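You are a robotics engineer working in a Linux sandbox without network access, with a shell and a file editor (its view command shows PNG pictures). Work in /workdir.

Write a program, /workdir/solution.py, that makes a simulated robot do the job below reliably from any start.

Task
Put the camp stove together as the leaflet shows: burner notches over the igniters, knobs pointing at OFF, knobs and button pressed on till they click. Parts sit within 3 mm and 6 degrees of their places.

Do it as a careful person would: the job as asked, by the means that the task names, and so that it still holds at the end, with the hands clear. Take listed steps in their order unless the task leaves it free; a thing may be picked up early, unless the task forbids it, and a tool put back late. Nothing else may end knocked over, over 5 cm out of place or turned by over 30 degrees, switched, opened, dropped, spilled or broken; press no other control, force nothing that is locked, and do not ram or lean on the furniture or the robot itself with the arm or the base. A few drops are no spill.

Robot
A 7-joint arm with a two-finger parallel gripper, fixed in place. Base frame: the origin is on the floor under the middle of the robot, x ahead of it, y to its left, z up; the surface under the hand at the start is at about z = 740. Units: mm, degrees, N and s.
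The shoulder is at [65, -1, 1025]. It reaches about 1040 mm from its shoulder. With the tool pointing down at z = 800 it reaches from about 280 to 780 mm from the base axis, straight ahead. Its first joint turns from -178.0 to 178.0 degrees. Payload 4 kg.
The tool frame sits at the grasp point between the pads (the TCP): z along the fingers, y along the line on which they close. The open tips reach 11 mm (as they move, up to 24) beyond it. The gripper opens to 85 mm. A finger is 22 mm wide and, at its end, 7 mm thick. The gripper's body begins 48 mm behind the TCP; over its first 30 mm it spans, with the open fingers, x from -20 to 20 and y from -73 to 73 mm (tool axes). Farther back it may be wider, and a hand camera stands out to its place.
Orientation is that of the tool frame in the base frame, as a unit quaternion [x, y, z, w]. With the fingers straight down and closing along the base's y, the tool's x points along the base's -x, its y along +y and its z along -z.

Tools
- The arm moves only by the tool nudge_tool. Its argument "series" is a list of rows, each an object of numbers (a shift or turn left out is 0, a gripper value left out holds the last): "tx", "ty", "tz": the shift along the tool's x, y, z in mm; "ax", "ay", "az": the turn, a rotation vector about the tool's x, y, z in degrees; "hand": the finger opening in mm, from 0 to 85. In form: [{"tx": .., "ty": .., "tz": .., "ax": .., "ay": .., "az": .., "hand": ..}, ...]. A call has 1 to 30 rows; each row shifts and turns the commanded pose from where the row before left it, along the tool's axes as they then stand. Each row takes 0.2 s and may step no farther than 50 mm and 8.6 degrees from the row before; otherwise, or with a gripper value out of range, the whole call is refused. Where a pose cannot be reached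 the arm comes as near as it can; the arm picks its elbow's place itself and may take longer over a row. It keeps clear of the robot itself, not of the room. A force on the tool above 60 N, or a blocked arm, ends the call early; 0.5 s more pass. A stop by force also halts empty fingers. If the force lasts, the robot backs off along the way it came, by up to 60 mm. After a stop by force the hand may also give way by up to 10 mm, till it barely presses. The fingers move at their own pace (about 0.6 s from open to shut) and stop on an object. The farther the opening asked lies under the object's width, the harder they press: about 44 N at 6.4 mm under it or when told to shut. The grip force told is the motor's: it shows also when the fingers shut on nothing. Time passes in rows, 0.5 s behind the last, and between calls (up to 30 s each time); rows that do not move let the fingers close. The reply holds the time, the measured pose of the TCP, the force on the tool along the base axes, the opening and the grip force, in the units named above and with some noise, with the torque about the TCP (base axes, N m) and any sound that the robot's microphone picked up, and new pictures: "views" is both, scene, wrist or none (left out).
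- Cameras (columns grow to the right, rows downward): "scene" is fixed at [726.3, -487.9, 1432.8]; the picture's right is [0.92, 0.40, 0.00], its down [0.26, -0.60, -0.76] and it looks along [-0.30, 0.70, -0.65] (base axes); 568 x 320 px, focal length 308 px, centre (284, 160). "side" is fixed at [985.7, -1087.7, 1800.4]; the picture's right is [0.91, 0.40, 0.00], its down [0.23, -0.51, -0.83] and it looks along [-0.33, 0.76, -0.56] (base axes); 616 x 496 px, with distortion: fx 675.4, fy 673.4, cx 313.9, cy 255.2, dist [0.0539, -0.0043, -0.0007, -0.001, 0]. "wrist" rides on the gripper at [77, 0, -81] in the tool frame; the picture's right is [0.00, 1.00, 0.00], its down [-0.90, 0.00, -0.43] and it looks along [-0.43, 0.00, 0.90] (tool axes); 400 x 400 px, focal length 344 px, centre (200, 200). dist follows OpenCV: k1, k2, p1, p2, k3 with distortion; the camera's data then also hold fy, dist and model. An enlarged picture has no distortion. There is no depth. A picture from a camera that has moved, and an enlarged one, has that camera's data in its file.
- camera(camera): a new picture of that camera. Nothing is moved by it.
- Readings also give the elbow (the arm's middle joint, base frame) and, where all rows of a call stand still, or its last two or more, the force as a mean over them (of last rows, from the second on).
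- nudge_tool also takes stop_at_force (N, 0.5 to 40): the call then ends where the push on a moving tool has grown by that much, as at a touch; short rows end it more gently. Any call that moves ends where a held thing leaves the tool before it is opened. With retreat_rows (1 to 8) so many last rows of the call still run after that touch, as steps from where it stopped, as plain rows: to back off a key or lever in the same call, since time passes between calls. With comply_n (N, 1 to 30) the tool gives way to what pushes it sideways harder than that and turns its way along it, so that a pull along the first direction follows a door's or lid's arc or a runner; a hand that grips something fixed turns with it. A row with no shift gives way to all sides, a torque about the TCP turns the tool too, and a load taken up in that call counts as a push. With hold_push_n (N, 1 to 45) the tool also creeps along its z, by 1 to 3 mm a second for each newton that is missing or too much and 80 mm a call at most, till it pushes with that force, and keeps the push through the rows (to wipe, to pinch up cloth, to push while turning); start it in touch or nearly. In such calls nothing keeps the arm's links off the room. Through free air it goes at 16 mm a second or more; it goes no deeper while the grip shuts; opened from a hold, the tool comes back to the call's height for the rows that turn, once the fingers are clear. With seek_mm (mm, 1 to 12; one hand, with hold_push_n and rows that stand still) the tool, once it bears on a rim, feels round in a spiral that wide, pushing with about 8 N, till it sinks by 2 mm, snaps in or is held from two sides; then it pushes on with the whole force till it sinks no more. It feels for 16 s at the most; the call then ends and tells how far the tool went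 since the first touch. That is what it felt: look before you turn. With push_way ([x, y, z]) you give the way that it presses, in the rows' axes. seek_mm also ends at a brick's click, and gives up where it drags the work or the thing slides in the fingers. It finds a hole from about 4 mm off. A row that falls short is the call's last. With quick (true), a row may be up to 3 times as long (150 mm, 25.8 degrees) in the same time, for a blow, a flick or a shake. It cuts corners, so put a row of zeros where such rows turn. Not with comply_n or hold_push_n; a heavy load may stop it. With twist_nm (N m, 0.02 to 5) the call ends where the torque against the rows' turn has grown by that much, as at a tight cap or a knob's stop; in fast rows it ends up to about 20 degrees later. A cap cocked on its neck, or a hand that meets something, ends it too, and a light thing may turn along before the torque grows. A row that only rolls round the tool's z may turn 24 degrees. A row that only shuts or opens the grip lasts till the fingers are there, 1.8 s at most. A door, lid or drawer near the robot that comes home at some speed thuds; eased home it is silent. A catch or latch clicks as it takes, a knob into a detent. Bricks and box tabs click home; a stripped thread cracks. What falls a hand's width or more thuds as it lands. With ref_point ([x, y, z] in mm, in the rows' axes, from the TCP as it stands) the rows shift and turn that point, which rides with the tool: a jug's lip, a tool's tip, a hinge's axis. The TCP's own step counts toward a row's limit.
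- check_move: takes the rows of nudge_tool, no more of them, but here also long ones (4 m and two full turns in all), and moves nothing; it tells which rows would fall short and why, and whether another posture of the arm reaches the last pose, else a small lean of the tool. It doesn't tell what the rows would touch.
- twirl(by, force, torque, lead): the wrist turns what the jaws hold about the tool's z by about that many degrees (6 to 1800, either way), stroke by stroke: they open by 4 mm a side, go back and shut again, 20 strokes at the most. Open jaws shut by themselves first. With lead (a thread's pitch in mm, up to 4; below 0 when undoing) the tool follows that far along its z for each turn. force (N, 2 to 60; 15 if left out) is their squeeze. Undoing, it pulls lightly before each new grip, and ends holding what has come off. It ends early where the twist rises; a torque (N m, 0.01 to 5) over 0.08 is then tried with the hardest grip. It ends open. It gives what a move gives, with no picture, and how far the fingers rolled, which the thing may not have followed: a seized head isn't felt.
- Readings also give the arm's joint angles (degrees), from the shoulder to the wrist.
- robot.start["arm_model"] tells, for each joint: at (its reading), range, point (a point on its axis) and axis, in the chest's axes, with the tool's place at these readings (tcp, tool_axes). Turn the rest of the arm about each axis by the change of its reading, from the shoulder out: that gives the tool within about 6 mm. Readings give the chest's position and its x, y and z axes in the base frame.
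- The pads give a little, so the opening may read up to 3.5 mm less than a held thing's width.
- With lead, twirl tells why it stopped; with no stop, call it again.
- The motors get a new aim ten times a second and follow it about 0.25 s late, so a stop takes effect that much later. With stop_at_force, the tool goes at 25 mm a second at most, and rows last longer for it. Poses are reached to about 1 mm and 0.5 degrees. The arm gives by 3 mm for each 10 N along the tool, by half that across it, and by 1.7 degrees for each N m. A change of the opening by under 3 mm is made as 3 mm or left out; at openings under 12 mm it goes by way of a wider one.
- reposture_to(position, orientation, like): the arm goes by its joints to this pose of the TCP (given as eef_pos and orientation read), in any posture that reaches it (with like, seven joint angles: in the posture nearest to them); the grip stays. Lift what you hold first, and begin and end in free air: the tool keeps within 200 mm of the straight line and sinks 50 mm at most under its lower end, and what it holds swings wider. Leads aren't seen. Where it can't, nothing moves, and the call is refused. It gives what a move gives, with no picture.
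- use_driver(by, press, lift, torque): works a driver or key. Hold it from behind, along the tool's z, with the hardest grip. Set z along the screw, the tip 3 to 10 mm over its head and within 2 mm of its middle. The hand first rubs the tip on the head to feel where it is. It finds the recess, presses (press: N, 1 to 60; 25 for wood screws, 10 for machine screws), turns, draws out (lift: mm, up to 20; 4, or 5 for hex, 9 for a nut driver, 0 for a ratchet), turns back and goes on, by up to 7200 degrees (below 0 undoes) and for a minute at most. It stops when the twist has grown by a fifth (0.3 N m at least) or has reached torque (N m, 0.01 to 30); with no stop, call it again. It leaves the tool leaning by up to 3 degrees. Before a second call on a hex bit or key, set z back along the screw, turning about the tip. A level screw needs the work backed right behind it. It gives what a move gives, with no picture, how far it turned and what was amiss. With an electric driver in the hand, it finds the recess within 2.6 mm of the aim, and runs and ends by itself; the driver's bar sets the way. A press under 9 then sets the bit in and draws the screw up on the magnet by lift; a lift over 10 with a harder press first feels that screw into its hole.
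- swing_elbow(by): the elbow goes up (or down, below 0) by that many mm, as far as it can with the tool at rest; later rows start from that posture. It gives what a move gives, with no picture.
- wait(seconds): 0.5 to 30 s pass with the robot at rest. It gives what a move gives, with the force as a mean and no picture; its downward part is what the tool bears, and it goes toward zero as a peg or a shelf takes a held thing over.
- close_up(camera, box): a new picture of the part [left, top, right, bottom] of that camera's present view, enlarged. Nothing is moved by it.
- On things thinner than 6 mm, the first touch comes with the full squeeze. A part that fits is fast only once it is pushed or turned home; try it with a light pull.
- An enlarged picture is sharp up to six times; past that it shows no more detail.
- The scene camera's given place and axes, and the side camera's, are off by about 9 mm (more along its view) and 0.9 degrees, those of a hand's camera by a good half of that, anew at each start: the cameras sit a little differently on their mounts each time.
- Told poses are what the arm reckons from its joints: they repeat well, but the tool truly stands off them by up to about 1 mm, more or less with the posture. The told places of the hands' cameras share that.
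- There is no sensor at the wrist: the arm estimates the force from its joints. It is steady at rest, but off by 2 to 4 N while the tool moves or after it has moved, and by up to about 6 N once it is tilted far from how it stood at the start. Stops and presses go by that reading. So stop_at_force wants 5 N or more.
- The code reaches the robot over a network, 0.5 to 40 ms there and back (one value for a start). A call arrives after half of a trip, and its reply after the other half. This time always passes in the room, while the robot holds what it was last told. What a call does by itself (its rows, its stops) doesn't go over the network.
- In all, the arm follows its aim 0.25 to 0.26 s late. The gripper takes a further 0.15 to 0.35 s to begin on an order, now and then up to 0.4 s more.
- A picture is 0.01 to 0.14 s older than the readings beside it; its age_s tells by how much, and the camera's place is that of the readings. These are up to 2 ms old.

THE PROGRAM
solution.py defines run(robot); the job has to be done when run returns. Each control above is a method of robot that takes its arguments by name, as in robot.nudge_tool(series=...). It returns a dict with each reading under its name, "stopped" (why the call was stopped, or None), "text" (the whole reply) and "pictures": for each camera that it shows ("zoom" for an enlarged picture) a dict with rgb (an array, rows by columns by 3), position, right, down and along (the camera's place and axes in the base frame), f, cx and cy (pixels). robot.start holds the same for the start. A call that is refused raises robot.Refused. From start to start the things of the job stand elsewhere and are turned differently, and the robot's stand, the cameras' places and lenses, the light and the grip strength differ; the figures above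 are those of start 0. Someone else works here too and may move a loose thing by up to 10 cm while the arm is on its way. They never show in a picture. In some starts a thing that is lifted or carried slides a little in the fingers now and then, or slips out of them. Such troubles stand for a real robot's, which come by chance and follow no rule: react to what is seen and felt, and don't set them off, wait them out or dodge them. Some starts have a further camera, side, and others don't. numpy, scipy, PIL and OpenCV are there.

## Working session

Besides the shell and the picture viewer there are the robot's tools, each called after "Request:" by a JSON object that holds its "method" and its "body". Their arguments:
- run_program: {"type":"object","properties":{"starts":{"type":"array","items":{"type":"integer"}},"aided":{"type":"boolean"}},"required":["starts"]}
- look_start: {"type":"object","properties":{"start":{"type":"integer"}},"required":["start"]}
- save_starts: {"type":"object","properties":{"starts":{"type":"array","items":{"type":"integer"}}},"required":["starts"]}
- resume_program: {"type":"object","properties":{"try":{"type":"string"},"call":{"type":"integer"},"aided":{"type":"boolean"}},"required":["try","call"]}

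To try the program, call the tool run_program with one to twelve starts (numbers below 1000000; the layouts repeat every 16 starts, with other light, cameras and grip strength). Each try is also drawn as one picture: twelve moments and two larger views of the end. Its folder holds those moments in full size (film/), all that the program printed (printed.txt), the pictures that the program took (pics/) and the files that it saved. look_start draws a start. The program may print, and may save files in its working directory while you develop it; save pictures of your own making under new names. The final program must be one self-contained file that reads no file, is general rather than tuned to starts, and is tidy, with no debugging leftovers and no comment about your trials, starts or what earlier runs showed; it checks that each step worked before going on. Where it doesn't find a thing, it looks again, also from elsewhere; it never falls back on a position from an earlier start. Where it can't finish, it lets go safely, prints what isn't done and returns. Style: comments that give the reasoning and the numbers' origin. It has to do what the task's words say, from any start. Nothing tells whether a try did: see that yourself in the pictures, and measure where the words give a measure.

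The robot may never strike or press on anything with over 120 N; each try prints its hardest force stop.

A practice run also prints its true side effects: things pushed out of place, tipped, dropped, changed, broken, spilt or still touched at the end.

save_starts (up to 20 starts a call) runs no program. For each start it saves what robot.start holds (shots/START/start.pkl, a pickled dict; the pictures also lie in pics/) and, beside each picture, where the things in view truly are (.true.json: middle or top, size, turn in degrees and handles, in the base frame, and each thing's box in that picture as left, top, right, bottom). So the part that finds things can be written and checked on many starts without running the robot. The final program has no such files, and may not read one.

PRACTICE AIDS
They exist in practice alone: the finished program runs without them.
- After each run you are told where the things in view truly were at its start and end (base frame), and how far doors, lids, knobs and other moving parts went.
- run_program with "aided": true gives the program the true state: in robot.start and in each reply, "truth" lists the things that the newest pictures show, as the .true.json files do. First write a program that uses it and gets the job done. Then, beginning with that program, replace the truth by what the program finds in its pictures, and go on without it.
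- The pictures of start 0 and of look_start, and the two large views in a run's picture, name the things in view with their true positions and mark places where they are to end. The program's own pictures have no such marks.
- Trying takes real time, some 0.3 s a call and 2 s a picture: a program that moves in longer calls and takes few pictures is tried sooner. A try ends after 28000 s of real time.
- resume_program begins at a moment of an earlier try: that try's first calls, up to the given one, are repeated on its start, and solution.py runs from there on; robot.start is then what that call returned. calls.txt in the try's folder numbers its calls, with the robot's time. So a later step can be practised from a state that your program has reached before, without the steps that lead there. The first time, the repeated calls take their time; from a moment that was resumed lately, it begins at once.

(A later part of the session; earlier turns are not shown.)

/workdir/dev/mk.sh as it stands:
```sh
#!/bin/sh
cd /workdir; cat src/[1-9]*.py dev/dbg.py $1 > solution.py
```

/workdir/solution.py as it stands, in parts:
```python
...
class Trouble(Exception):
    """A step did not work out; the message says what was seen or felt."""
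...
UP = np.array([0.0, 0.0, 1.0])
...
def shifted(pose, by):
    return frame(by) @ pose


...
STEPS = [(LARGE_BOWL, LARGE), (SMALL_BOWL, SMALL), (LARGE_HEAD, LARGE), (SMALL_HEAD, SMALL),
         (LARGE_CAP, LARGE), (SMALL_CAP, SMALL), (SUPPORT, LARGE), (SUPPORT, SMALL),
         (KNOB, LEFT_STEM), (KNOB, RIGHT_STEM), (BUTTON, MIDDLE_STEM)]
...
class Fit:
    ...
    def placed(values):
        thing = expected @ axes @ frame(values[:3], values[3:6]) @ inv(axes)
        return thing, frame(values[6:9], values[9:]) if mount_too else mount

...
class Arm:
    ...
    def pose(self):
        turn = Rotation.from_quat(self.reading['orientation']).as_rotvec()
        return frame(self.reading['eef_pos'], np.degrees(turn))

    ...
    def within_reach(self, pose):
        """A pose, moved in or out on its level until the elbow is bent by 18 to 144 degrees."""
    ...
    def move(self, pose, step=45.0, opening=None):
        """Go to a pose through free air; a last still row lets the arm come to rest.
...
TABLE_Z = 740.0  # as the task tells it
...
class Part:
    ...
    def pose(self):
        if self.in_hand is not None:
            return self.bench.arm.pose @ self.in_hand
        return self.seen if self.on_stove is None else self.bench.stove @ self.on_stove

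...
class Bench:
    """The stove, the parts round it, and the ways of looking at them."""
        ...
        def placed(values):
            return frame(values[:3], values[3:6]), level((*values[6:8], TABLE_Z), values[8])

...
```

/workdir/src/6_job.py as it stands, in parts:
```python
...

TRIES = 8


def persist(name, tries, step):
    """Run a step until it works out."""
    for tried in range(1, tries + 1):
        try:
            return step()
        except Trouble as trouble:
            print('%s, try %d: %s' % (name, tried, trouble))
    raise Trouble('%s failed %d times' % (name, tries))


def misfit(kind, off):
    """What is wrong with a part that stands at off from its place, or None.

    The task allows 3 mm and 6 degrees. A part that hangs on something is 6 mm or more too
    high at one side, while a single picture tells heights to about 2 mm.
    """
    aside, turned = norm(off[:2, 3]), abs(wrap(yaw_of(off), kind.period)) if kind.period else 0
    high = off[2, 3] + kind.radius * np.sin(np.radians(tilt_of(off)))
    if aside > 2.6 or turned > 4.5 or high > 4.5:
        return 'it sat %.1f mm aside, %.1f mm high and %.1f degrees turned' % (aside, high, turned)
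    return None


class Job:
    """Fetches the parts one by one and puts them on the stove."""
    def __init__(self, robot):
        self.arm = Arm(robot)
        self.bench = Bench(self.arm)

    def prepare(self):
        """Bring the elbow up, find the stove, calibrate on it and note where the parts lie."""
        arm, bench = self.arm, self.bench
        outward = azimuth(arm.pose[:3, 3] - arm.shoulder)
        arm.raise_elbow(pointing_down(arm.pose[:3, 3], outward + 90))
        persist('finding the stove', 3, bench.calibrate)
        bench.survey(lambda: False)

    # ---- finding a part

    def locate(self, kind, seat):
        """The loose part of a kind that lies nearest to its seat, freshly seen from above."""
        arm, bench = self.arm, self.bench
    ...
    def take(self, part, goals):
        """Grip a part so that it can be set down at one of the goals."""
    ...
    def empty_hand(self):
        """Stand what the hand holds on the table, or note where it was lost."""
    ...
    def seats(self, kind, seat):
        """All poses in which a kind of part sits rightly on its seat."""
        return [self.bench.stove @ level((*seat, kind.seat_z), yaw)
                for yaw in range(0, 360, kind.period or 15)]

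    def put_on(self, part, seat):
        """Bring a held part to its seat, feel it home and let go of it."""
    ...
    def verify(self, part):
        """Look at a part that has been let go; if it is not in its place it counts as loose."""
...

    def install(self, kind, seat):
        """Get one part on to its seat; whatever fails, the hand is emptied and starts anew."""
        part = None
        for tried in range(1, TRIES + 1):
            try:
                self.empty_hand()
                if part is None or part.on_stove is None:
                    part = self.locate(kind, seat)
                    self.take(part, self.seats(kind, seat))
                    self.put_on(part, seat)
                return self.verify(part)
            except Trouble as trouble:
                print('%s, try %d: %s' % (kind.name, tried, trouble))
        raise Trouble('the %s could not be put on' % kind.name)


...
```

```bash
cd /workdir && grep -H . runs/01[234]_*/printed.txt | cut -c1-190; cat dev/score.py
```

```text
runs/012_start3/printed.txt:small drip bowl it was no longer where it had been seen
runs/012_start3/printed.txt:small drip bowl it was no longer where it had been seen
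runs/012_start4/printed.txt:knob it did not click
runs/012_start4/printed.txt:knob it did not click
runs/012_start4/printed.txt:knob it did not click
runs/013_start11/printed.txt:small burner head it was no longer where it had been seen
runs/013_start11/printed.txt:small burner head a move was stopped: stopped in row 5: the held thing left the tool; the commanded pose is now the measured one
runs/013_start12/printed.txt:small drip bowl a move was stopped: stopped in row 5: the held thing left the tool; the commanded pose is now the measured one
runs/013_start12/printed.txt:small drip bowl a move was stopped: stopped in row 7: the held thing left the tool; the commanded pose is now the measured one
runs/013_start15/printed.txt:large drip bowl it sits 1.9 mm aside, 8.0 mm high and 0.0 degrees turned
runs/013_start15/printed.txt:large drip bowl it sits 1.2 mm aside, 4.1 mm high and 0.0 degrees turned
runs/013_start15/printed.txt:large drip bowl the fingers stood at 0.0 mm, not at its width
runs/013_start15/printed.txt:large drip bowl the fingers stood at 0.0 mm, not at its width
runs/013_start15/printed.txt:large drip bowl a move was stopped: stopped in row 3: the held thing left the tool; the commanded pose is now the measured one
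runs/013_start15/printed.txt:large drip bowl it was not found
runs/013_start15/printed.txt:NOT DONE it was not found
runs/013_start6/printed.txt:large drip bowl it could not be made out in the fingers
runs/013_start6/printed.txt:large drip bowl it could not be made out in the fingers
runs/013_start6/printed.txt:large drip bowl it could not be made out in the fingers
runs/013_start6/printed.txt:large drip bowl it could not be made out in the fingers
runs/013_start6/printed.txt:large drip bowl it could not be made out in the fingers
runs/013_start6/printed.txt:large drip bowl it could not be made out in the fingers
runs/013_start6/printed.txt:NOT DONE it could not be made out in the fingers
runs/013_start9/printed.txt:large burner head it was no longer where it had been seen
runs/014_start16/printed.txt:igniter button, try 1: a move was stopped: stopped in row 9: the held thing left the tool; the commanded pose is now the measured one
runs/014_start17/printed.txt:igniter button, try 1: a move was stopped: stopped in row 6: the held thing left the tool; the commanded pose is now the measured one
runs/014_start18/printed.txt:large drip bowl, try 1: it was no longer where it had been seen
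runs/014_start18/printed.txt:small flame cap, try 1: a move was stopped: stopped in row 4: the held thing left the tool; the commanded pose is now the measured one
runs/014_start18/printed.txt:small flame cap, try 2: a move was stopped: stopped in row 7: the held thing left the tool; the commanded pose is now the measured one
runs/014_start19/printed.txt:large burner head, try 1: a move was stopped: stopped in row 4: the held thing left the tool; the commanded pose is now the measured one
runs/014_start19/printed.txt:small burner head, try 1: a move was stopped: stopped in row 3: the held thing left the tool; the commanded pose is now the measured one
runs/014_start20/printed.txt:NOT DONE a move was stopped: stopped in row 11: the force on the tool passed its limit at 65 N (the readings are from after the stop); the commanded pose is now 
runs/014_start23/printed.txt:NOT DONE the views of the stove do not agree
runs/014_start6/printed.txt:large flame cap, try 1: a move was stopped: stopped in row 6: the held thing left the tool; the commanded pose is now the measured one
"""Summarise dev logs of the given run folders."""
import sys,re,glob
for d in sys.argv[1:]:
    L=open(d+'/log.txt').read().split('\n')
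    q=[(float(re.search(r'q=([0-9.]+)',l).group(1)),l.split()[1],l.split()[2]) for l in L if l.startswith('      fit ')]
    print(d[5:],'low:',' '.join(f'{n}:{c}:{v}' for v,n,c in q if v<0.62), '| tri',sum('triangulate t' in l for l in L),'seek',sum('seek_mm' in l for l in L))
```

```bash
cd /workdir && python - <<'EOF'
p='src/6_job.py'; s=open(p).read()
a=s.index('    def install(self, kind, seat):')
s=s[:a]+'''    def install(self, step):
        """Get a step's part on to its seat, or just look at it if it is there already."""
        kind, seat = step
        self.done.discard(step)
        self.empty_hand()
        part = self.placed.get(step)
        if part is None or part.on_stove is None:
            part = self.locate(kind, seat)
            self.take(part, self.seats(kind, seat))
            self.put_on(part, seat)
            self.placed[step] = part
        self.verify(part)
        self.done.add(step)

    def assemble(self):
        self.prepare()
        # What lies on top is looked at twice, since later steps may have disturbed it.
        for step in STEPS + STEPS[4:]:
            self.persist(step[0].name, TRIES, lambda: self.install(step))

    def withdraw(self):
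        """Stand whatever the hand still holds on the table, and lift the hand clear."""
        arm = self.arm
        self.persist('letting go', 3, self.empty_hand)
        arm.move(arm.within_reach(shifted(arm.pose, UP * max(0, CLEAR_Z - arm.pose[2, 3]))))


def run(robot):
    job = Job(robot)
    for stage in (job.assemble, job.withdraw):
        try:
            stage()
        except (Trouble, robot.Refused) as trouble:
            print('Given up: %s.' % trouble)
    missing = [kind.name for kind, seat in STEPS if (kind, seat) not in job.done]
    print('Not put on: %s.' % ', '.join(missing) if missing else 'The stove is put together.')
'''
a=s.index('def persist(name'); b=s.index('def misfit(kind')
s=s[:a]+s[b:]
s=s.replace('''        self.bench = Bench(self.arm)

''','''        self.bench = Bench(self.arm)
        self.placed = {}  # the part that was put on in each step
        self.done = set()  # the steps whose part has been seen to sit rightly

    def persist(self, name, tries, action):
        """Try an action until it works out."""
        for tried in range(1, tries + 1):
            try:
                return action()
            except (Trouble, self.arm.robot.Refused) as trouble:
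                print('%s, try %d: %s' % (name, tried, trouble))
        raise Trouble('%s, after %d tries' % (name, tries))

''')
s=s.replace("        persist('finding","        self.persist('finding")
s=s.replace("TRIES = 8\n","TRIES = 8\nCLEAR_Z = TABLE_Z + 250  # where the hand ends, well above the 110 mm of the finished stove\n")
open(p,'w').write(s)
EOF
sh dev/mk.sh; python -c "import ast;ast.parse(open('/workdir/solution.py').read())"
```

```text
(no output)
```

Request:
{"method": "run_program", "body": {"starts": [20,23,24,25,26,27,28,29,30,31,32,33]}}

```text
start 20: the program ran to its end; ended at 474 s after 340 calls; force stops 0; side effects: none; picture: runs/019_start20/film.png
truly, at the start (base frame, mm): camp stove middle [600.0, 427.0, 782.0], turned -39.0 degrees; large drip bowl middle [93.0, 614.0, 753.0], turned 134.0 degrees; large burner head middle [291.0, 366.0, 750.0], turned 136.0 degrees; large flame cap middle [266.0, 581.0, 746.0], turned 74.0 degrees; pan support middle [340.0, 737.0, 761.0], turned -48.0 degrees; small drip bowl middle [682.0, 0.0, 753.0], turned 133.0 degrees; small burner head middle [537.0, 91.0, 750.0], turned 23.0 degrees; small flame cap middle [444.0, 237.0, 746.0], turned 116.0 degrees; pan support middle [881.0, 202.0, 761.0], turned 136.0 degrees; stove knob middle [196.0, 690.0, 754.0], turned 108.0 degrees; stove knob middle [753.0, 98.0, 754.0], turned -86.0 degrees; igniter button middle [808.0, -52.0, 749.0], turned -59.0 degrees
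truly, at the end (base frame, mm): camp stove middle [600.0, 427.0, 782.0], turned -39.0 degrees; large drip bowl middle [535.0, 512.0, 807.0], turned 141.0 degrees; large burner head middle [536.0, 512.0, 820.0], turned -39.0 degrees; large flame cap middle [536.0, 511.0, 830.0], turned 81.0 degrees; pan support middle [536.0, 512.0, 831.0], turned -38.0 degrees; small drip bowl middle [697.0, 383.0, 807.0], turned 140.0 degrees; small burner head middle [697.0, 384.0, 820.0], turned -39.0 degrees; small flame cap middle [698.0, 384.0, 830.0], turned 168.0 degrees; pan support middle [698.0, 383.0, 831.0], turned 141.0 degrees; stove knob middle [453.0, 408.0, 827.0], turned -39.0 degrees; stove knob middle [614.0, 279.0, 827.0], turned -39.0 degrees; igniter button middle [534.0, 344.0, 822.0], turned -53.0 degrees
The stove is put together.

start 23: the program ran to its end; ended at 477 s after 335 calls; force stops 0; side effects: none; picture: runs/019_start23/film.png
truly, at the start (base frame, mm): camp stove middle [490.0, 491.0, 782.0], turned -46.0 degrees; large drip bowl middle [76.0, 679.0, 753.0], turned -41.0 degrees; large burner head middle [152.0, 499.0, 750.0], turned 156.0 degrees; large flame cap middle [260.0, 375.0, 746.0], turned 24.0 degrees; pan support middle [275.0, 761.0, 761.0], turned -54.0 degrees; small drip bowl middle [580.0, 58.0, 753.0], turned -25.0 degrees; small burner head middle [494.0, 140.0, 750.0], turned 85.0 degrees; small flame cap middle [391.0, 283.0, 746.0], turned -100.0 degrees; pan support middle [791.0, 260.0, 761.0], turned -54.0 degrees; stove knob middle [209.0, 602.0, 754.0], turned 117.0 degrees; stove knob middle [604.0, 193.0, 754.0], turned -111.0 degrees; igniter button middle [834.0, 98.0, 749.0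], turned 37.0 degrees
truly, at the end (base frame, mm): camp stove middle [490.0, 491.0, 782.0], turned -46.0 degrees; large drip bowl middle [437.0, 584.0, 807.0], turned -42.0 degrees; large burner head middle [438.0, 584.0, 820.0], turned -46.0 degrees; large flame cap middle [439.0, 584.0, 830.0], turned 68.0 degrees; pan support middle [438.0, 584.0, 831.0], turned -46.0 degrees; small drip bowl middle [581.0, 436.0, 807.0], turned -26.0 degrees; small burner head middle [581.0, 436.0, 820.0], turned -46.0 degrees; small flame cap middle [581.0, 437.0, 830.0], turned -101.0 degrees; pan support middle [581.0, 436.0, 831.0], turned -46.0 degrees; stove knob middle [342.0, 491.0, 827.0], turned -46.0 degrees; stove knob middle [485.0, 343.0, 827.0], turned -46.0 degrees; igniter button middle [413.0, 417.0, 822.0], turned 36.0 degrees
The stove is put together.

start 24: the program ran to its end; ended at 466 s after 341 calls; force stops 0; side effects: none; picture: runs/019_start24/film.png
truly, at the start (base frame, mm): camp stove middle [529.0, 464.0, 782.0], turned 132.0 degrees; large drip bowl middle [57.0, 682.0, 753.0], turned -148.0 degrees; large burner head middle [211.0, 476.0, 750.0], turned -71.0 degrees; large flame cap middle [273.0, 580.0, 746.0], turned -49.0 degrees; pan support middle [289.0, 787.0, 761.0], turned 43.0 degrees; small drip bowl middle [757.0, -4.0, 753.0], turned -132.0 degrees; small burner head middle [343.0, 321.0, 750.0], turned 179.0 degrees; small flame cap middle [427.0, 252.0, 746.0], turned 29.0 degrees; pan support middle [877.0, 213.0, 761.0], turned 51.0 degrees; stove knob middle [200.0, 628.0, 754.0], turned 2.0 degrees; stove knob middle [662.0, 184.0, 754.0], turned 58.0 degrees; igniter button middle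 [684.0, 61.0, 749.0], turned 118.0 degrees
truly, at the end (base frame, mm): camp stove middle [529.0, 464.0, 782.0], turned 132.0 degrees; large drip bowl middle [579.0, 371.0, 807.0], turned -151.0 degrees; large burner head middle [579.0, 370.0, 820.0], turned 132.0 degrees; large flame cap middle [579.0, 370.0, 830.0], turned -51.0 degrees; pan support middle [440.0, 522.0, 831.0], turned 43.0 degrees; small drip bowl middle [441.0, 523.0, 807.0], turned -134.0 degrees; small burner head middle [440.0, 522.0, 820.0], turned 133.0 degrees; small flame cap middle [440.0, 523.0, 830.0], turned 26.0 degrees; pan support middle [579.0, 370.0, 831.0], turned 42.0 degrees; stove knob middle [539.0, 612.0, 827.0], turned 132.0 degrees; stove knob middle [677.0, 460.0, 827.0], turned 132.0 degrees; igniter button middle [608.0, 536.0, 822.0], turned 116.0 degrees; stove leaflet middle [553.0, 884.0, 873.0], turned -38.0 degrees; press leaflet middle [920.0, 510.0, 873.0], turned 135.0 degrees
The stove is put together.

start 25: the program ran to its end; ended at 473 s after 343 calls; force stops 0; side effects: none; picture: runs/019_start25/film.png
truly, at the start (base frame, mm): camp stove middle [565.0, 425.0, 782.0], turned -43.0 degrees; large drip bowl middle [46.0, 622.0, 753.0], turned 133.0 degrees; large burner head middle [233.0, 498.0, 750.0], turned 1.0 degrees; large flame cap middle [306.0, 567.0, 746.0], turned -74.0 degrees; pan support middle [386.0, 731.0, 761.0], turned -58.0 degrees; small drip bowl middle [728.0, 11.0, 753.0], turned -47.0 degrees; small burner head middle [364.0, 339.0, 750.0], turned -45.0 degrees; small flame cap middle [891.0, 33.0, 746.0], turned -94.0 degrees; pan support middle [913.0, 219.0, 761.0], turned 140.0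 degrees; stove knob middle [176.0, 645.0, 754.0], turned -30.0 degrees; stove knob middle [686.0, 183.0, 754.0], turned 45.0 degrees; igniter button middle [686.0, 101.0, 749.0], turned -62.0 degrees
truly, at the end (base frame, mm): camp stove middle [565.0, 425.0, 782.0], turned -43.0 degrees; large drip bowl middle [508.0, 515.0, 807.0], turned 135.0 degrees; large burner head middle [509.0, 516.0, 820.0], turned -43.0 degrees; large flame cap middle [509.0, 516.0, 830.0], turned -72.0 degrees; pan support middle [509.0, 515.0, 831.0], turned -43.0 degrees; small drip bowl middle [658.0, 373.0, 807.0], turned -48.0 degrees; small burner head middle [658.0, 374.0, 820.0], turned -43.0 degrees; small flame cap middle [658.0, 374.0, 830.0], turned -93.0 degrees; pan support middle [657.0, 374.0, 831.0], turned 137.0 degrees; stove knob middle [417.0, 419.0, 827.0], turned -44.0 degrees; stove knob middle [567.0, 277.0, 827.0], turned -44.0 degrees; igniter button middle [492.0, 348.0, 822.0], turned -60.0 degrees
small drip bowl, try 1: it was no longer where it had been seen
The stove is put together.

start 26: the program ran to its end; ended at 520 s after 359 calls; force stops 0; side effects: none; picture: runs/019_start26/film.png
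truly, at the start (base frame, mm): camp stove middle [547.0, 345.0, 782.0], turned -43.0 degrees; large drip bowl middle [40.0, 511.0, 753.0], turned 5.0 degrees; large burner head middle [138.0, 344.0, 750.0], turned 93.0 degrees; large flame cap middle [214.0, 440.0, 746.0], turned -15.0 degrees; pan support middle [292.0, 676.0, 761.0], turned -57.0 degrees; small drip bowl middle [675.0, -106.0, 753.0], turned -32.0 degrees; small burner head middle [549.0, 7.0, 750.0], turned -115.0 degrees; small flame cap middle [460.0, 141.0, 746.0], turned 35.0 degrees; pan support middle [826.0, 125.0, 761.0], turned -40.0 degrees; stove knob middle [204.0, 554.0, 754.0], turned -16.0 degrees; stove knob middle [711.0, 41.0, 754.0], turned -104.0 degrees; igniter button middle [851.0, -80.0, 749.0], turned 83.0 degrees
truly, at the end (base frame, mm): camp stove middle [547.0, 345.0, 782.0], turned -43.0 degrees; large drip bowl middle [490.0, 436.0, 807.0], turned 7.0 degrees; large burner head middle [491.0, 435.0, 820.0], turned -43.0 degrees; large flame cap middle [491.0, 435.0, 830.0], turned -10.0 degrees; pan support middle [491.0, 436.0, 831.0], turned -43.0 degrees; small drip bowl middle [641.0, 295.0, 807.0], turned -30.0 degrees; small burner head middle [641.0, 294.0, 820.0], turned -43.0 degrees; small flame cap middle [641.0, 295.0, 830.0], turned 37.0 degrees; pan support middle [641.0, 294.0, 831.0], turned -43.0 degrees; stove knob middle [399.0, 338.0, 827.0], turned -43.0 degrees; stove knob middle [550.0, 197.0, 827.0], turned -43.0 degrees; igniter button middle [475.0, 268.0, 822.0], turned 69.0 degrees
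small burner head, try 1: a move was stopped: stopped in row 7: the held thing left the tool; the commanded pose is now the measured one
The stove is put together.

start 27: the program ran to its end; ended at 502 s after 362 calls; force stops 0; side effects: none; picture: runs/019_start27/film.png
truly, at the start (base frame, mm): camp stove middle [471.0, 556.0, 782.0], turned -43.0 degrees; large drip bowl middle [-28.0, 724.0, 753.0], turned 8.0 degrees; large burner head middle [238.0, 490.0, 750.0], turned 68.0 degrees; large flame cap middle [145.0, 578.0, 746.0], turned -64.0 degrees; pan support middle [245.0, 856.0, 761.0], turned 62.0 degrees; small drip bowl middle [608.0, 81.0, 753.0], turned -46.0 degrees; small burner head middle [284.0, 363.0, 750.0], turned -44.0 degrees; small flame cap middle [435.0, 248.0, 746.0], turned 58.0 degrees; pan support middle [752.0, 294.0, 761.0], turned -30.0 degrees; stove knob middle [207.0, 677.0, 754.0], turned 15.0 degrees; stove knob middle [495.0, 218.0, 754.0], turned -146.0 degrees; igniter button middle [736.0, 107.0, 749.0], turned -112.0 degrees
truly, at the end (base frame, mm): camp stove middle [471.0, 556.0, 782.0], turned -43.0 degrees; large drip bowl middle [413.0, 646.0, 807.0], turned 10.0 degrees; large burner head middle [415.0, 646.0, 820.0], turned -43.0 degrees; large flame cap middle [414.0, 646.0, 830.0], turned -65.0 degrees; pan support middle [415.0, 646.0, 831.0], turned 47.0 degrees; small drip bowl middle [565.0, 506.0, 807.0], turned -44.0 degrees; small burner head middle [565.0, 506.0, 820.0], turned -43.0 degrees; small flame cap middle [564.0, 505.0, 830.0], turned -1.0 degrees; pan support middle [565.0, 505.0, 831.0], turned -43.0 degrees; stove knob middle [323.0, 549.0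, 827.0], turned -44.0 degrees; stove knob middle [473.0, 408.0, 827.0], turned -42.0 degrees; igniter button middle [398.0, 479.0, 822.0], turned -110.0 degrees
large flame cap, try 1: a move was stopped: stopped in row 7: the held thing left the tool; the commanded pose is now the measured one
pan support, try 1: a move was stopped: stopped in row 5: the held thing left the tool; the commanded pose is now the measured one
The stove is put together.

start 28: the program ran to its end; ended at 565 s after 381 calls; force stops 0; side effects: none; picture: runs/019_start28/film.png
truly, at the start (base frame, mm): camp stove middle [445.0, 487.0, 782.0], turned -44.0 degrees; large drip bowl middle [-25.0, 706.0, 753.0], turned -109.0 degrees; large burner head middle [156.0, 580.0, 750.0], turned -38.0 degrees; large flame cap middle [300.0, 311.0, 746.0], turned 85.0 degrees; pan support middle [230.0, 794.0, 761.0], turned 150.0 degrees; small drip bowl middle [582.0, 102.0, 753.0], turned 134.0 degrees; small burner head middle [446.0, 183.0, 750.0], turned -101.0 degrees; small flame cap middle [543.0, 214.0, 746.0], turned 112.0 degrees; pan support middle [744.0, 289.0, 761.0], turned 143.0 degrees; stove knob middle [88.0, 632.0, 754.0], turned -12.0 degrees; stove knob middle [684.0, 145.0, 754.0], turned 147.0 degrees; igniter button middle [726.0, 113.0, 749.0], turned -59.0 degrees
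truly, at the end (base frame, mm): camp stove middle [445.0, 487.0, 782.0], turned -44.0 degrees; large drip bowl middle [388.0, 577.0, 807.0], turned -119.0 degrees; large burner head middle [388.0, 578.0, 820.0], turned -44.0 degrees; large flame cap middle [389.0, 578.0, 830.0], turned 42.0 degrees; pan support middle [389.0, 578.0, 831.0], turned 136.0 degrees; small drip bowl middle [538.0, 436.0, 807.0], turned 138.0 degrees; small burner head middle [537.0, 436.0, 820.0], turned -44.0 degrees; small flame cap middle [537.0, 435.0, 830.0], turned 114.0 degrees; pan support middle [538.0, 436.0, 831.0], turned 136.0 degrees; stove knob middle [296.0, 481.0, 827.0], turned -44.0 degrees; stove knob middle [445.0, 339.0, 827.0], turned -45.0 degrees; igniter button middle [371.0, 410.0, 822.0], turned -59.0 degrees
small drip bowl, try 1: the fingers stood at 0.0 mm, not at its width
knob, try 1: it did not go down on to its seat
The stove is put together.

start 29: the program ran to its end; ended at 512 s after 349 calls; force stops 0; side effects: none; picture: runs/019_start29/film.png
truly, at the start (base frame, mm): camp stove middle [459.0, 529.0, 782.0], turned -45.0 degrees; large drip bowl middle [-13.0, 713.0, 753.0], turned -154.0 degrees; large burner head middle [151.0, 530.0, 750.0], turned -152.0 degrees; large flame cap middle [293.0, 420.0, 746.0], turned 45.0 degrees; pan support middle [272.0, 817.0, 761.0], turned -57.0 degrees; small drip bowl middle [686.0, 47.0, 753.0], turned -76.0 degrees; small burner head middle [574.0, 288.0, 750.0], turned -121.0 degrees; small flame cap middle [398.0, 271.0, 746.0], turned 115.0 degrees; pan support middle [747.0, 346.0, 761.0], turned -35.0 degrees; stove knob middle [171.0, 698.0, 754.0], turned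 3.0 degrees; stove knob middle [641.0, 243.0, 754.0], turned 6.0 degrees; igniter button middle [853.0, 153.0, 749.0], turned -105.0 degrees
truly, at the end (base frame, mm): camp stove middle [459.0, 529.0, 782.0], turned -45.0 degrees; large drip bowl middle [404.0, 621.0, 807.0], turned -155.0 degrees; large burner head middle [405.0, 621.0, 820.0], turned -44.0 degrees; large flame cap middle [404.0, 621.0, 830.0], turned 60.0 degrees; pan support middle [405.0, 620.0, 831.0], turned -45.0 degrees; small drip bowl middle [551.0, 475.0, 807.0], turned -75.0 degrees; small burner head middle [551.0, 476.0, 820.0], turned -45.0 degrees; small flame cap middle [550.0, 476.0, 830.0], turned 100.0 degrees; pan support middle [551.0, 475.0, 831.0], turned -45.0 degrees; stove knob middle [310.0, 527.0, 827.0], turned -45.0 degrees; stove knob middle [456.0, 381.0, 827.0], turned -43.0 degrees; igniter button middle [383.0, 454.0, 822.0], turned -106.0 degrees
pan support, try 1: it was no longer where it had been seen
The stove is put together.

start 30: the program ran to its end; ended at 528 s after 361 calls; force stops 0; side effects: none; picture: runs/019_start30/film.png
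truly, at the start (base frame, mm): camp stove middle [422.0, 410.0, 782.0], turned -39.0 degrees; large drip bowl middle [-45.0, 635.0, 753.0], turned -97.0 degrees; large burner head middle [106.0, 510.0, 750.0], turned -75.0 degrees; large flame cap middle [149.0, 361.0, 746.0], turned -93.0 degrees; pan support middle [216.0, 743.0, 761.0], turned -65.0 degrees; small drip bowl middle [555.0, -36.0, 753.0], turned 130.0 degrees; small burner head middle [379.0, 163.0, 750.0], turned -54.0 degrees; small flame cap middle [280.0, 244.0, 746.0], turned -75.0 degrees; pan support middle [750.0, 213.0, 761.0], turned 23.0 degrees; stove knob middle [608.0, 112.0, 754.0], turned -105.0 degrees; igniter button middle [717.0, -55.0, 749.0], turned -1.0 degrees
truly, at the end (base frame, mm): camp stove middle [422.0, 410.0, 782.0], turned -39.0 degrees; large drip bowl middle [359.0, 496.0, 807.0], turned -92.0 degrees; large burner head middle [358.0, 496.0, 820.0], turned -39.0 degrees; large flame cap middle [359.0, 496.0, 830.0], turned -88.0 degrees; pan support middle [358.0, 496.0, 831.0], turned -39.0 degrees; small drip bowl middle [519.0, 366.0, 807.0], turned 137.0 degrees; small burner head middle [518.0, 366.0, 820.0], turned -39.0 degrees; small flame cap middle [519.0, 366.0, 830.0], turned -69.0 degrees; pan support middle [518.0, 366.0, 831.0], turned 51.0 degrees; stove knob middle [274.0, 393.0, 827.0], turned -40.0 degrees; stove knob middle [434.0, 263.0, 827.0], turned -36.0 degrees; igniter button middle [354.0, 328.0, 822.0], turned 5.0 degrees
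large burner head, try 1: the stove was not where it had been seen
The stove is put together.

start 31: the program ran to its end; ended at 1527 s after 835 calls; force stops 0; side effects: none; picture: runs/019_start31/film.png
truly, at the start (base frame, mm): camp stove middle [592.0, 446.0, 782.0], turned -49.0 degrees; large drip bowl middle [125.0, 664.0, 753.0], turned -138.0 degrees; large burner head middle [399.0, 316.0, 750.0], turned 145.0 degrees; large flame cap middle [270.0, 442.0, 746.0], turned -55.0 degrees; pan support middle [350.0, 748.0, 761.0], turned 143.0 degrees; small drip bowl middle [716.0, -12.0, 753.0], turned -10.0 degrees; small burner head middle [449.0, 250.0, 750.0], turned -18.0 degrees; small flame cap middle [676.0, 137.0, 746.0], turned -20.0 degrees; pan support middle [907.0, 162.0, 761.0], turned 45.0 degrees; stove knob middle [302.0, 575.0, 754.0], turned -146.0 degrees; stove knob middle [740.0, 183.0, 754.0], turned -93.0 degrees; igniter button middle [813.0, 91.0, 749.0], turned -65.0 degrees
truly, at the end (base frame, mm): camp stove middle [592.0, 447.0, 782.0], turned -49.0 degrees; large drip bowl middle [544.0, 542.0, 807.0], turned -142.0 degrees; large burner head middle [545.0, 542.0, 820.0], turned -49.0 degrees; large flame cap middle [545.0, 542.0, 830.0], turned 1.0 degrees; pan support middle [545.0, 542.0, 831.0], turned 131.0 degrees; small drip bowl middle [679.0, 385.0, 807.0], turned -13.0 degrees; small burner head middle [680.0, 387.0, 820.0], turned -49.0 degrees; small flame cap middle [681.0, 387.0, 830.0], turned -24.0 degrees; pan support middle [679.0, 387.0, 831.0], turned 41.0 degrees; stove knob middle [301.0, 365.0, 753.0], turned -180.0 degrees; stove knob middle [444.0, 454.0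, 827.0], turned -49.0 degrees; igniter button middle [813.0, 91.0, 749.0], turned -65.0 degrees
small burner head, try 1: it was no longer where it had been seen
knob, try 1: it did not click
knob, try 2: it did not click
knob, try 3: a move was stopped: stopped in row 1: the held thing left the tool; the commanded pose is now the measured one
knob, try 1: it was not found
knob, try 2: it was not found
knob, try 3: it was not found
knob, try 4: it was not found
knob, try 5: it was not found
knob, try 6: it was not found
knob, try 7: it was not found
knob, try 8: it was not found
Given up: knob, after 8 tries.
Not put on: knob, igniter button.

start 32: the program ran to its end; ended at 464 s after 333 calls; force stops 0; side effects: none; picture: runs/019_start32/film.png
truly, at the start (base frame, mm): camp stove middle [468.0, 401.0, 782.0], turned -43.0 degrees; large drip bowl middle [-22.0, 587.0, 753.0], turned -127.0 degrees; large burner head middle [122.0, 431.0, 750.0], turned 39.0 degrees; large flame cap middle [181.0, 358.0, 746.0], turned -8.0 degrees; pan support middle [276.0, 686.0, 761.0], turned 38.0 degrees; small drip bowl middle [629.0, -50.0, 753.0], turned -90.0 degrees; small burner head middle [343.0, 195.0, 750.0], turned -105.0 degrees; small flame cap middle [461.0, 94.0, 746.0], turned -56.0 degrees; pan support middle [746.0, 202.0, 761.0], turned -33.0 degrees; stove knob middle [193.0, 547.0, 754.0], turned -177.0 degrees; stove knob middle [596.0, 88.0, 754.0], turned -132.0 degrees; igniter button middle [831.0, 45.0, 749.0], turned 158.0 degrees
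truly, at the end (base frame, mm): camp stove middle [468.0, 401.0, 782.0], turned -43.0 degrees; large drip bowl middle [411.0, 491.0, 807.0], turned -125.0 degrees; large burner head middle [412.0, 492.0, 820.0], turned -44.0 degrees; large flame cap middle [412.0, 492.0, 830.0], turned -6.0 degrees; pan support middle [412.0, 491.0, 831.0], turned 47.0 degrees; small drip bowl middle [562.0, 350.0, 807.0], turned -89.0 degrees; small burner head middle [562.0, 349.0, 820.0], turned -43.0 degrees; small flame cap middle [562.0, 348.0, 830.0], turned -54.0 degrees; pan support middle [561.0, 350.0, 831.0], turned -43.0 degrees; stove knob middle [320.0, 395.0, 827.0], turned -44.0 degrees; stove knob middle [470.0, 253.0, 827.0], turned -43.0 degrees; igniter button middle [395.0, 324.0, 822.0], turned 145.0 degrees
The stove is put together.

start 33: the program ran to its end; ended at 524 s after 349 calls; force stops 0; side effects: none; picture: runs/019_start33/film.png
truly, at the start (base frame, mm): camp stove middle [410.0, 497.0, 782.0], turned -47.0 degrees; large drip bowl middle [-117.0, 651.0, 753.0], turned -137.0 degrees; large burner head middle [166.0, 426.0, 750.0], turned -163.0 degrees; large flame cap middle [45.0, 500.0, 746.0], turned 110.0 degrees; pan support middle [147.0, 761.0, 761.0], turned -57.0 degrees; small drip bowl middle [508.0, 54.0, 753.0], turned -86.0 degrees; small burner head middle [737.0, 66.0, 750.0], turned -19.0 degrees; small flame cap middle [410.0, 224.0, 746.0], turned 147.0 degrees; pan support middle [704.0, 271.0, 761.0], turned -35.0 degrees; stove knob middle [37.0, 644.0, 754.0], turned 68.0 degrees; stove knob middle [521.0, 213.0, 754.0], turned 148.0 degrees; igniter button middle [614.0, -30.0, 749.0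], turned -1.0 degrees
truly, at the end (base frame, mm): camp stove middle [410.0, 497.0, 782.0], turned -47.0 degrees; large drip bowl middle [359.0, 591.0, 807.0], turned -140.0 degrees; large burner head middle [359.0, 591.0, 820.0], turned -47.0 degrees; large flame cap middle [358.0, 592.0, 830.0], turned 111.0 degrees; pan support middle [359.0, 591.0, 831.0], turned -47.0 degrees; small drip bowl middle [499.0, 441.0, 807.0], turned -87.0 degrees; small burner head middle [500.0, 440.0, 820.0], turned -47.0 degrees; small flame cap middle [499.0, 440.0, 830.0], turned 145.0 degrees; pan support middle [498.0, 440.0, 831.0], turned -47.0 degrees; stove knob middle [261.0, 500.0, 827.0], turned -47.0 degrees; stove knob middle [402.0, 349.0, 827.0], turned -46.0 degrees; igniter button middle [332.0, 425.0, 822.0], turned -4.0 degrees
The stove is put together.
```

```bash
cd /workdir && awk '/===== knob/{f=1} f' runs/019_start31/log.txt | cut -c1-230 | head -120
```

```text
  locate t=356.9 ===== knob [302.73 575.27 740.  ] [  -0.     -0.   -145.77]
      fit 72 inspect q=0.88 n=318 (0.88 0.88) spread=[0.01 0.02 0.01 0.01 0.01 0.09]
  inspect t=365.4 True [302.92 575.55 740.  ] [  -0.    -0.  -145.7]
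      nudge t=368.8 {'stop_at_force': 8.0} pos=[302.9, 575.6, 765.2] F=[-0.7, 1.3, 1.5] w=52.1 gf=0.0 stopped=None [] 
      nudge t=370.3 {} pos=[302.8, 575.6, 765.2] F=[-0.4, 1.2, 1.5] w=36.9 gf=27.8 stopped=None [] 
  take t=370.3 tilt -0 q=[78.0, 60.0, 24.6, 64.5, -24.6, 60.3, -108.0]
  carry_over t=375.7 q=[52.5, 40.2, 4.1, 76.1, -3.0, 63.7, -7.2]
      fit 73 measure_held q=0.87 n=301 (0.49 0.37 0.84 0.75 0.87 0.56 0.86 0.67) spread=[0.07 0.02 0.08 0.08 0.13 0.1 ]
  measure_held t=375.7 change [ 0.84 -0.06 -8.16] [ 0.04  0.89 -0.04] F=[-0.9, 1.2, -0.3] w=36.5
      fit 74 fit_stove q=0.95 n=96 (0.95) spread=[0.1  0.15 0.25 0.09 0.09 0.06]
  carry_over t=377.1 q=[51.5, 46.8, 4.0, 64.8, -3.0, 69.5, -6.4]
      fit 75 measure_held q=0.81 n=302 (0.81 0.80 0.78 0.76 0.81 0.80 0.78 0.75) spread=[0.11 0.03 0.1  0.08 0.16 0.1 ]
  measure_held t=378.6 change [-0.84 -0.05  0.77] [ 0.05 -0.84  0.11] F=[-2.2, 1.4, -0.2] w=36.5
      nudge t=379.5 {'stop_at_force': 8.0} pos=[445.0, 453.9, 845.0] F=[-2.7, 1.8, 0.4] w=36.5 gf=27.7 stopped=None [] 
      nudge t=381.9 {'stop_at_force': 8.0} pos=[443.8, 453.2, 833.2] F=[-2.6, 0.9, 1.8] w=36.5 gf=27.7 stopped=stopped in row 9: the force on the tool changed by as much as was asked; the commanded pose now lies on the ro [('stopp
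      fit 76 measure_held q=0.88 n=300 (0.88 0.88 0.77 0.79 0.88 0.88 0.79 0.79) spread=[0.09 0.03 0.09 0.07 0.16 0.09]
  measure_held t=381.9 change [ 1.01  0.06 -0.83] [-0.07  1.43 -0.04] F=[-2.6, 0.9, 1.8] w=36.5
  is_down t=381.9 True part in goal [-0.22  0.39  3.56] [1.74 0.02 0.04]
      nudge t=383.8 {'hold_push_n': 12, 'push_way': [-0.006319936800631997, -0.00023999760002399342, 0.999980000199998]} pos=[443.9, 453.3, 833.1] F=[-5.1, -1.6, 12.3] w=36.5 gf=28.0 stopped=None [] 
      nudge t=385.5 {'hold_push_n': 17, 'push_way': [-0.006319936800631997, -0.00023999760002399342, 0.999980000199998]} pos=[443.9, 453.3, 833.0] F=[-6.3, -2.9, 16.7] w=36.5 gf=28.0 stopped=None [] 
      nudge t=387.2 {'hold_push_n': 22, 'push_way': [-0.006319936800631997, -0.00023999760002399342, 0.999980000199998]} pos=[443.9, 453.3, 833.0] F=[-7.4, -4.3, 21.3] w=36.5 gf=27.9 stopped=None [] 
      nudge t=388.9 {'hold_push_n': 27, 'push_way': [-0.006319936800631997, -0.00023999760002399342, 0.999980000199998]} pos=[443.9, 453.3, 833.0] F=[-8.6, -6.0, 27.5] w=36.5 gf=27.6 stopped=None [] 
      nudge t=390.6 {'hold_push_n': 32, 'push_way': [-0.006319936800631997, -0.00023999760002399342, 0.999980000199998]} pos=[443.9, 453.3, 833.0] F=[-9.7, -7.2, 32.0] w=36.5 gf=27.1 stopped=None [] 
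  !! put_on t=390.6: it did not click
  carry_over t=395.5 q=[44.9, 33.7, 1.6, 90.6, -0.8, 57.2, 2.4]
      nudge t=400.2 {'stop_at_force': 8.0} pos=[410.5, 337.6, 763.2] F=[-3.0, 0.6, -0.4] w=36.9 gf=27.8 stopped=stopped in row 9: the force on the tool changed by as much as was asked; the commanded pose now lies on the ro [('stop
      nudge t=401.5 {} pos=[410.5, 337.6, 763.2] F=[-2.6, 1.2, -0.8] w=45.6 gf=0.1 stopped=None [] 
  release t=403.0 
      fit 77 inspect q=0.94 n=286 (0.94 0.94) spread=[0.01 0.02 0.01 0.01 0.01 0.08]
  inspect t=406.1 True [404.68 334.84 740.  ] [  0.     0.   -44.49]
  locate t=406.1 ===== knob [404.68 334.84 740.  ] [  0.     0.   -44.49]
      fit 78 inspect q=0.86 n=289 (0.86 0.86) spread=[0.01 0.02 0.01 0.01 0.01 0.1 ]
  inspect t=412.8 True [405.08 334.61 740.  ] [  0.    -0.   -44.21]
      nudge t=416.1 {'stop_at_force': 8.0} pos=[405.2, 333.8, 764.2] F=[-1.7, 0.8, -0.2] w=51.1 gf=0.0 stopped=None [] 
      nudge t=418.1 {} pos=[405.1, 334.6, 764.5] F=[-1.2, 0.3, 0.6] w=38.0 gf=27.7 stopped=None [] 
  take t=418.1 tilt -0 q=[42.9, 44.3, -1.8, 99.1, 2.4, 36.7, 14.8]
  carry_over t=421.5 q=[48.0, 40.4, -1.9, 76.2, 1.4, 63.3, 5.9]
      fit 79 measure_held q=0.80 n=287 (0.78 0.80 0.78 0.80 0.78 0.79 0.79 0.80) spread=[0.06 0.02 0.08 0.09 0.14 0.12]
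  measure_held t=421.5 change [ 0.65 -0.02 -0.92] [-0.61  1.19  0.08] F=[-1.7, 0.5, 1.4] w=38.0
      fit 80 fit_stove q=0.93 n=129 (0.93) spread=[0.1  0.13 0.23 0.09 0.09 0.04]
  carry_over t=422.8 q=[48.8, 46.6, -1.7, 63.7, 1.4, 70.8, 5.6]
      fit 81 measure_held q=0.79 n=287 (0.78 0.78 0.78 0.78 0.79 0.79 0.78 0.78) spread=[0.07 0.02 0.09 0.09 0.14 0.12]
  measure_held t=424.4 change [-1.09  0.01  1.01] [ 0.3  -1.31  0.14] F=[-1.4, 1.8, 0.2] w=38.0
      nudge t=425.5 {'stop_at_force': 8.0} pos=[444.5, 454.3, 850.4] F=[-1.9, 0.6, -0.4] w=38.0 gf=28.1 stopped=None [] 
      nudge t=427.4 {'stop_at_force': 8.0} pos=[445.1, 454.0, 845.2] F=[-0.5, 0.5, 0.1] w=38.0 gf=28.3 stopped=stopped in row 7: the force on the tool changed by as much as was asked; the commanded pose now lies on the ro [('stopp
      fit 82 measure_held q=0.81 n=287 (0.79 0.79 0.80 0.79 0.79 0.81 0.80 0.79) spread=[0.07 0.02 0.08 0.09 0.11 0.12]
  measure_held t=427.4 change [-0.13  0.01  0.08] [ 0.07 -0.46 -0.01] F=[-0.5, 0.5, 0.1] w=38.0
  is_down t=427.4 False part in goal [0.15 0.03 7.78] [-0.65 -0.13 -0.46]
      nudge t=430.5 {'hold_push_n': 10, 'push_way': [-1.5086830880428458e-16, 2.8404417201318404e-16, 1.0], 'seek_mm': 4} pos=[444.7, 453.8, 838.5] F=[-0.9, 1.9, 2.4] w=38.0 gf=27.6 stopped=stopped in row 6: it sank and bears agai
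      fit 83 measure_held q=0.79 n=287 (0.78 0.77 0.77 0.77 0.77 0.77 0.79 0.73) spread=[0.07 0.02 0.09 0.09 0.12 0.12]
  measure_held t=430.5 change [ 0.07 -0.01 -0.07] [-0.01 -0.06  0.02] F=[-0.9, 1.9, 2.4] w=38.0
  is_down t=430.5 True part in goal [-0.01 -0.16  1.14] [-0.23 -0.15 -0.49]
      nudge t=432.3 {'hold_push_n': 12, 'push_way': [-0.008004665553629489, -0.001986661558298676, 0.9999659886742286]} pos=[444.7, 453.8, 838.3] F=[-3.1, -0.5, 11.0] w=38.0 gf=28.0 stopped=None [] 
      nudge t=434.0 {'hold_push_n': 17, 'push_way': [-0.008004665553629489, -0.001986661558298676, 0.9999659886742286]} pos=[444.7, 453.8, 838.2] F=[-4.4, -2.4, 16.7] w=38.0 gf=27.5 stopped=None [] 
      nudge t=435.7 {'hold_push_n': 22, 'push_way': [-0.010709437729511263, -0.0011583718373596274, 0.9999419813760216]} pos=[445.5, 454.9, 833.0] F=[-4.7, -1.7, 18.0] w=38.0 gf=26.9 stopped=None [] 
      nudge t=437.4 {'hold_push_n': 27, 'push_way': [-0.015184976804067014, -0.0012894415957038679, 0.9998838701668465]} pos=[445.5, 454.9, 833.0] F=[-6.2, -4.2, 26.5] w=38.0 gf=26.9 stopped=None [] 
      nudge t=439.1 {'hold_push_n': 32, 'push_way': [-0.015184976804067014, -0.0012894415957038679, 0.9998838701668465]} pos=[445.5, 454.9, 832.9] F=[-7.8, -6.0, 32.4] w=38.0 gf=26.7 stopped=None [] 
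  !! put_on t=439.1: it did not click
  carry_over t=444.2 q=[40.5, 32.1, -4.7, 92.4, 2.6, 54.6, 14.3]
      nudge t=444.8 {} pos=[411.3, 338.4, 885.9] F=[-1.0, 2.6, 0.8] w=25.6 gf=1.9 stopped=stopped in row 1: the held thing left the tool; the commanded pose is now the measured one [('heard', 'thud'), ('stopped in row 1', 'the hel
        move empty_hand 105 miss [  1.37  -0.12 -96.28] [-0.03  0.55  0.11]
      nudge t=447.2 {} pos=[411.3, 338.4, 886.0] F=[-1.1, 2.6, 0.7] w=46.0 gf=0.1 stopped=None [] 
  release t=448.7 
      fit 84 inspect q=0.97 n=286 (0.97 0.97) spread=[0.01 0.02 0.01 0.01 0.01 0.08]
  inspect t=453.8 True [739.99 181.61 740.  ] [  0.     0.   -93.54]
  locate t=453.8 ===== knob [739.99 181.61 740.  ] [  0.     0.   -93.54]
      fit 85 inspect q=0.85 n=316 (0.85 0.85) spread=[0.01 0.02 0.01 0.01 0.01 0.09]
  inspect t=461.1 True [739.95 182.24 740.  ] [  0.    -0.   -93.52]
      nudge t=464.4 {'stop_at_force': 8.0} pos=[737.4, 181.7, 764.7] F=[-1.3, 1.7, -0.5] w=51.1 gf=0.0 stopped=None [] 
      nudge t=466.1 {} pos=[737.8, 182.0, 765.7] F=[-1.4, 1.0, -1.1] w=36.9 gf=27.4 stopped=None [] 
  take t=466.1 tilt 8 q=[21.5, 64.2, 14.1, 52.2, -11.6, 57.1, -13.9]
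  carry_over t=471.5 q=[53.8, 35.0, 4.2, 86.7, -1.1, 50.3, -8.6]
      fit 86 measure_held q=0.84 n=310 (0.83 0.82 0.82 0.82 0.84 0.82 0.83 0.75) spread=[0.06 0.02 0.09 0.08 0.17 0.09]
  measure_held t=471.5 change [ 0.94  0.34 -0.23] [ 0.02  2.07 -0.  ] F=[-0.6, -0.2, 1.1] w=36.9
      fit 87 fit_stove q=1.00 n=112 (1.00) spread=[0.11 0.14 0.25 0.09 0.09 0.04]
  carry_over t=472.8 q=[52.8, 41.0, 4.3, 75.0, -1.4, 57.9, -8.1]
      fit 88 measure_held q=0.75 n=312 (0.71 0.72 0.69 0.70 0.70 0.75 0.71 0.72) spread=[0.06 0.02 0.09 0.09 0.19 0.09]
  measure_held t=474.3 change [-0.03  0.01 -0.37] [-0.12 -3.29  0.18] F=[-2.7, 1.7, -0.1] w=36.9
      nudge t=475.3 {'stop_at_force': 8.0} pos=[442.4, 451.0, 851.7] F=[-3.1, 2.6, 0.6] w=36.9 gf=26.8 stopped=None [] 
      nudge t=477.9 {'stop_at_force': 8.0} pos=[441.9, 451.8, 840.2] F=[-2.9, 2.1, 2.1] w=36.9 gf=28.1 stopped=stopped in row 9: the force on the tool changed by as much as was asked; the commanded pose now lies on the ro [('stopp
      fit 89 measure_held q=0.80 n=312 (0.80 0.78 0.75 0.79 0.80 0.78 0.79 0.80) spread=[0.06 0.02 0.08 0.08 0.18 0.09]
  measure_held t=477.9 change [ 0.13 -0.01 -0.06] [ 0.07  0.78 -0.04] F=[-2.9, 2.1, 2.1] w=36.9
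  is_down t=477.9 True part in goal [-0.55  0.39  2.6 ] [ 0.68  0.34 -0.26]
      nudge t=479.7 {'hold_push_n': 12, 'push_way': [-0.16513783479018881, -0.001983349461376689, 0.9862685039307107]} pos=[442.3, 451.9, 839.6] F=[-5.1, -0.8, 11.8] w=36.9 gf=28.1 stopped=None [] 
      nudge t=481.4 {'hold_push_n': 17, 'push_way': [-0.1695051768710134, -0.0015069436325137325, 0.9855281447705159]} pos=[442.4, 451.9, 839.4] F=[-5.2, -2.4, 17.7] w=36.9 gf=27.8 stopped=None [] 
      nudge t=483.1 {'hold_push_n': 22, 'push_way': [-0.1740282641308145, -0.00109285570601763, 0.9847400514602934]} pos=[442.5, 451.6, 838.1] F=[-7.0, -3.6, 21.9] w=36.9 gf=27.5 stopped=None [('heard', 'snap')] 
      nudge t=485.1 {} pos=[442.5, 451.6, 838.0] F=[-2.8, 2.3, 0.7] w=46.0 gf=0.0 stopped=None [] 
  release t=487.7 
  put_on t=487.7 stove change [ 0.26 -0.03  0.3 ] [ 0.05 -0.1  -0.03]
      fit 90 fit_stove q=0.88 n=198 (0.88) spread=[0.09 0.13 0.22 0.09 0.08 0.04]
      fit 91 verify q=0.93 n=280 (0.93) spread=[0.03 0.04 0.17 0.16 0.09 0.1 ]
  verify t=489.9 [ 0.1  -0.15  1.53] [-0.02 -0.17 -0.97] stove change [-0.2  -0.35  0.05] [-0.02  0.03 -0.08]
  !! locate t=642.0: it was not found
      nudge t=649.9 {} pos=[341.2, 669.2, 1024.6] F=[-2.5, 2.2, 0.9] w=85.1 gf=0.1 stopped=None [] 
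  !! locate t=727.3: it was not found
      nudge t=864.6 {} pos=[212.6, 724.0, 1024.9] F=[-2.5, 1.3, 1.7] w=85.1 gf=0.0 stopped=None [] 
  !! locate t=886.8: it was not found
  !! locate t=1007.5: it was not found
  !! locate t=1131.0: it was not found
  !! locate t=1285.8: it was not found
      fit 92 inspect q=0.37 n=286 (0.32 0.32 0.37 0.37) spread=[0.02 0.03 0.01 0.01 0.01 0.21]
  inspect t=1301.9 False [305.76 364.03 740.  ] [ -0.     0.   -24.86]
  !! locate t=1402.2: it was not found
  !! locate t=1524.2: it was not found
cpu 471.281166591
```

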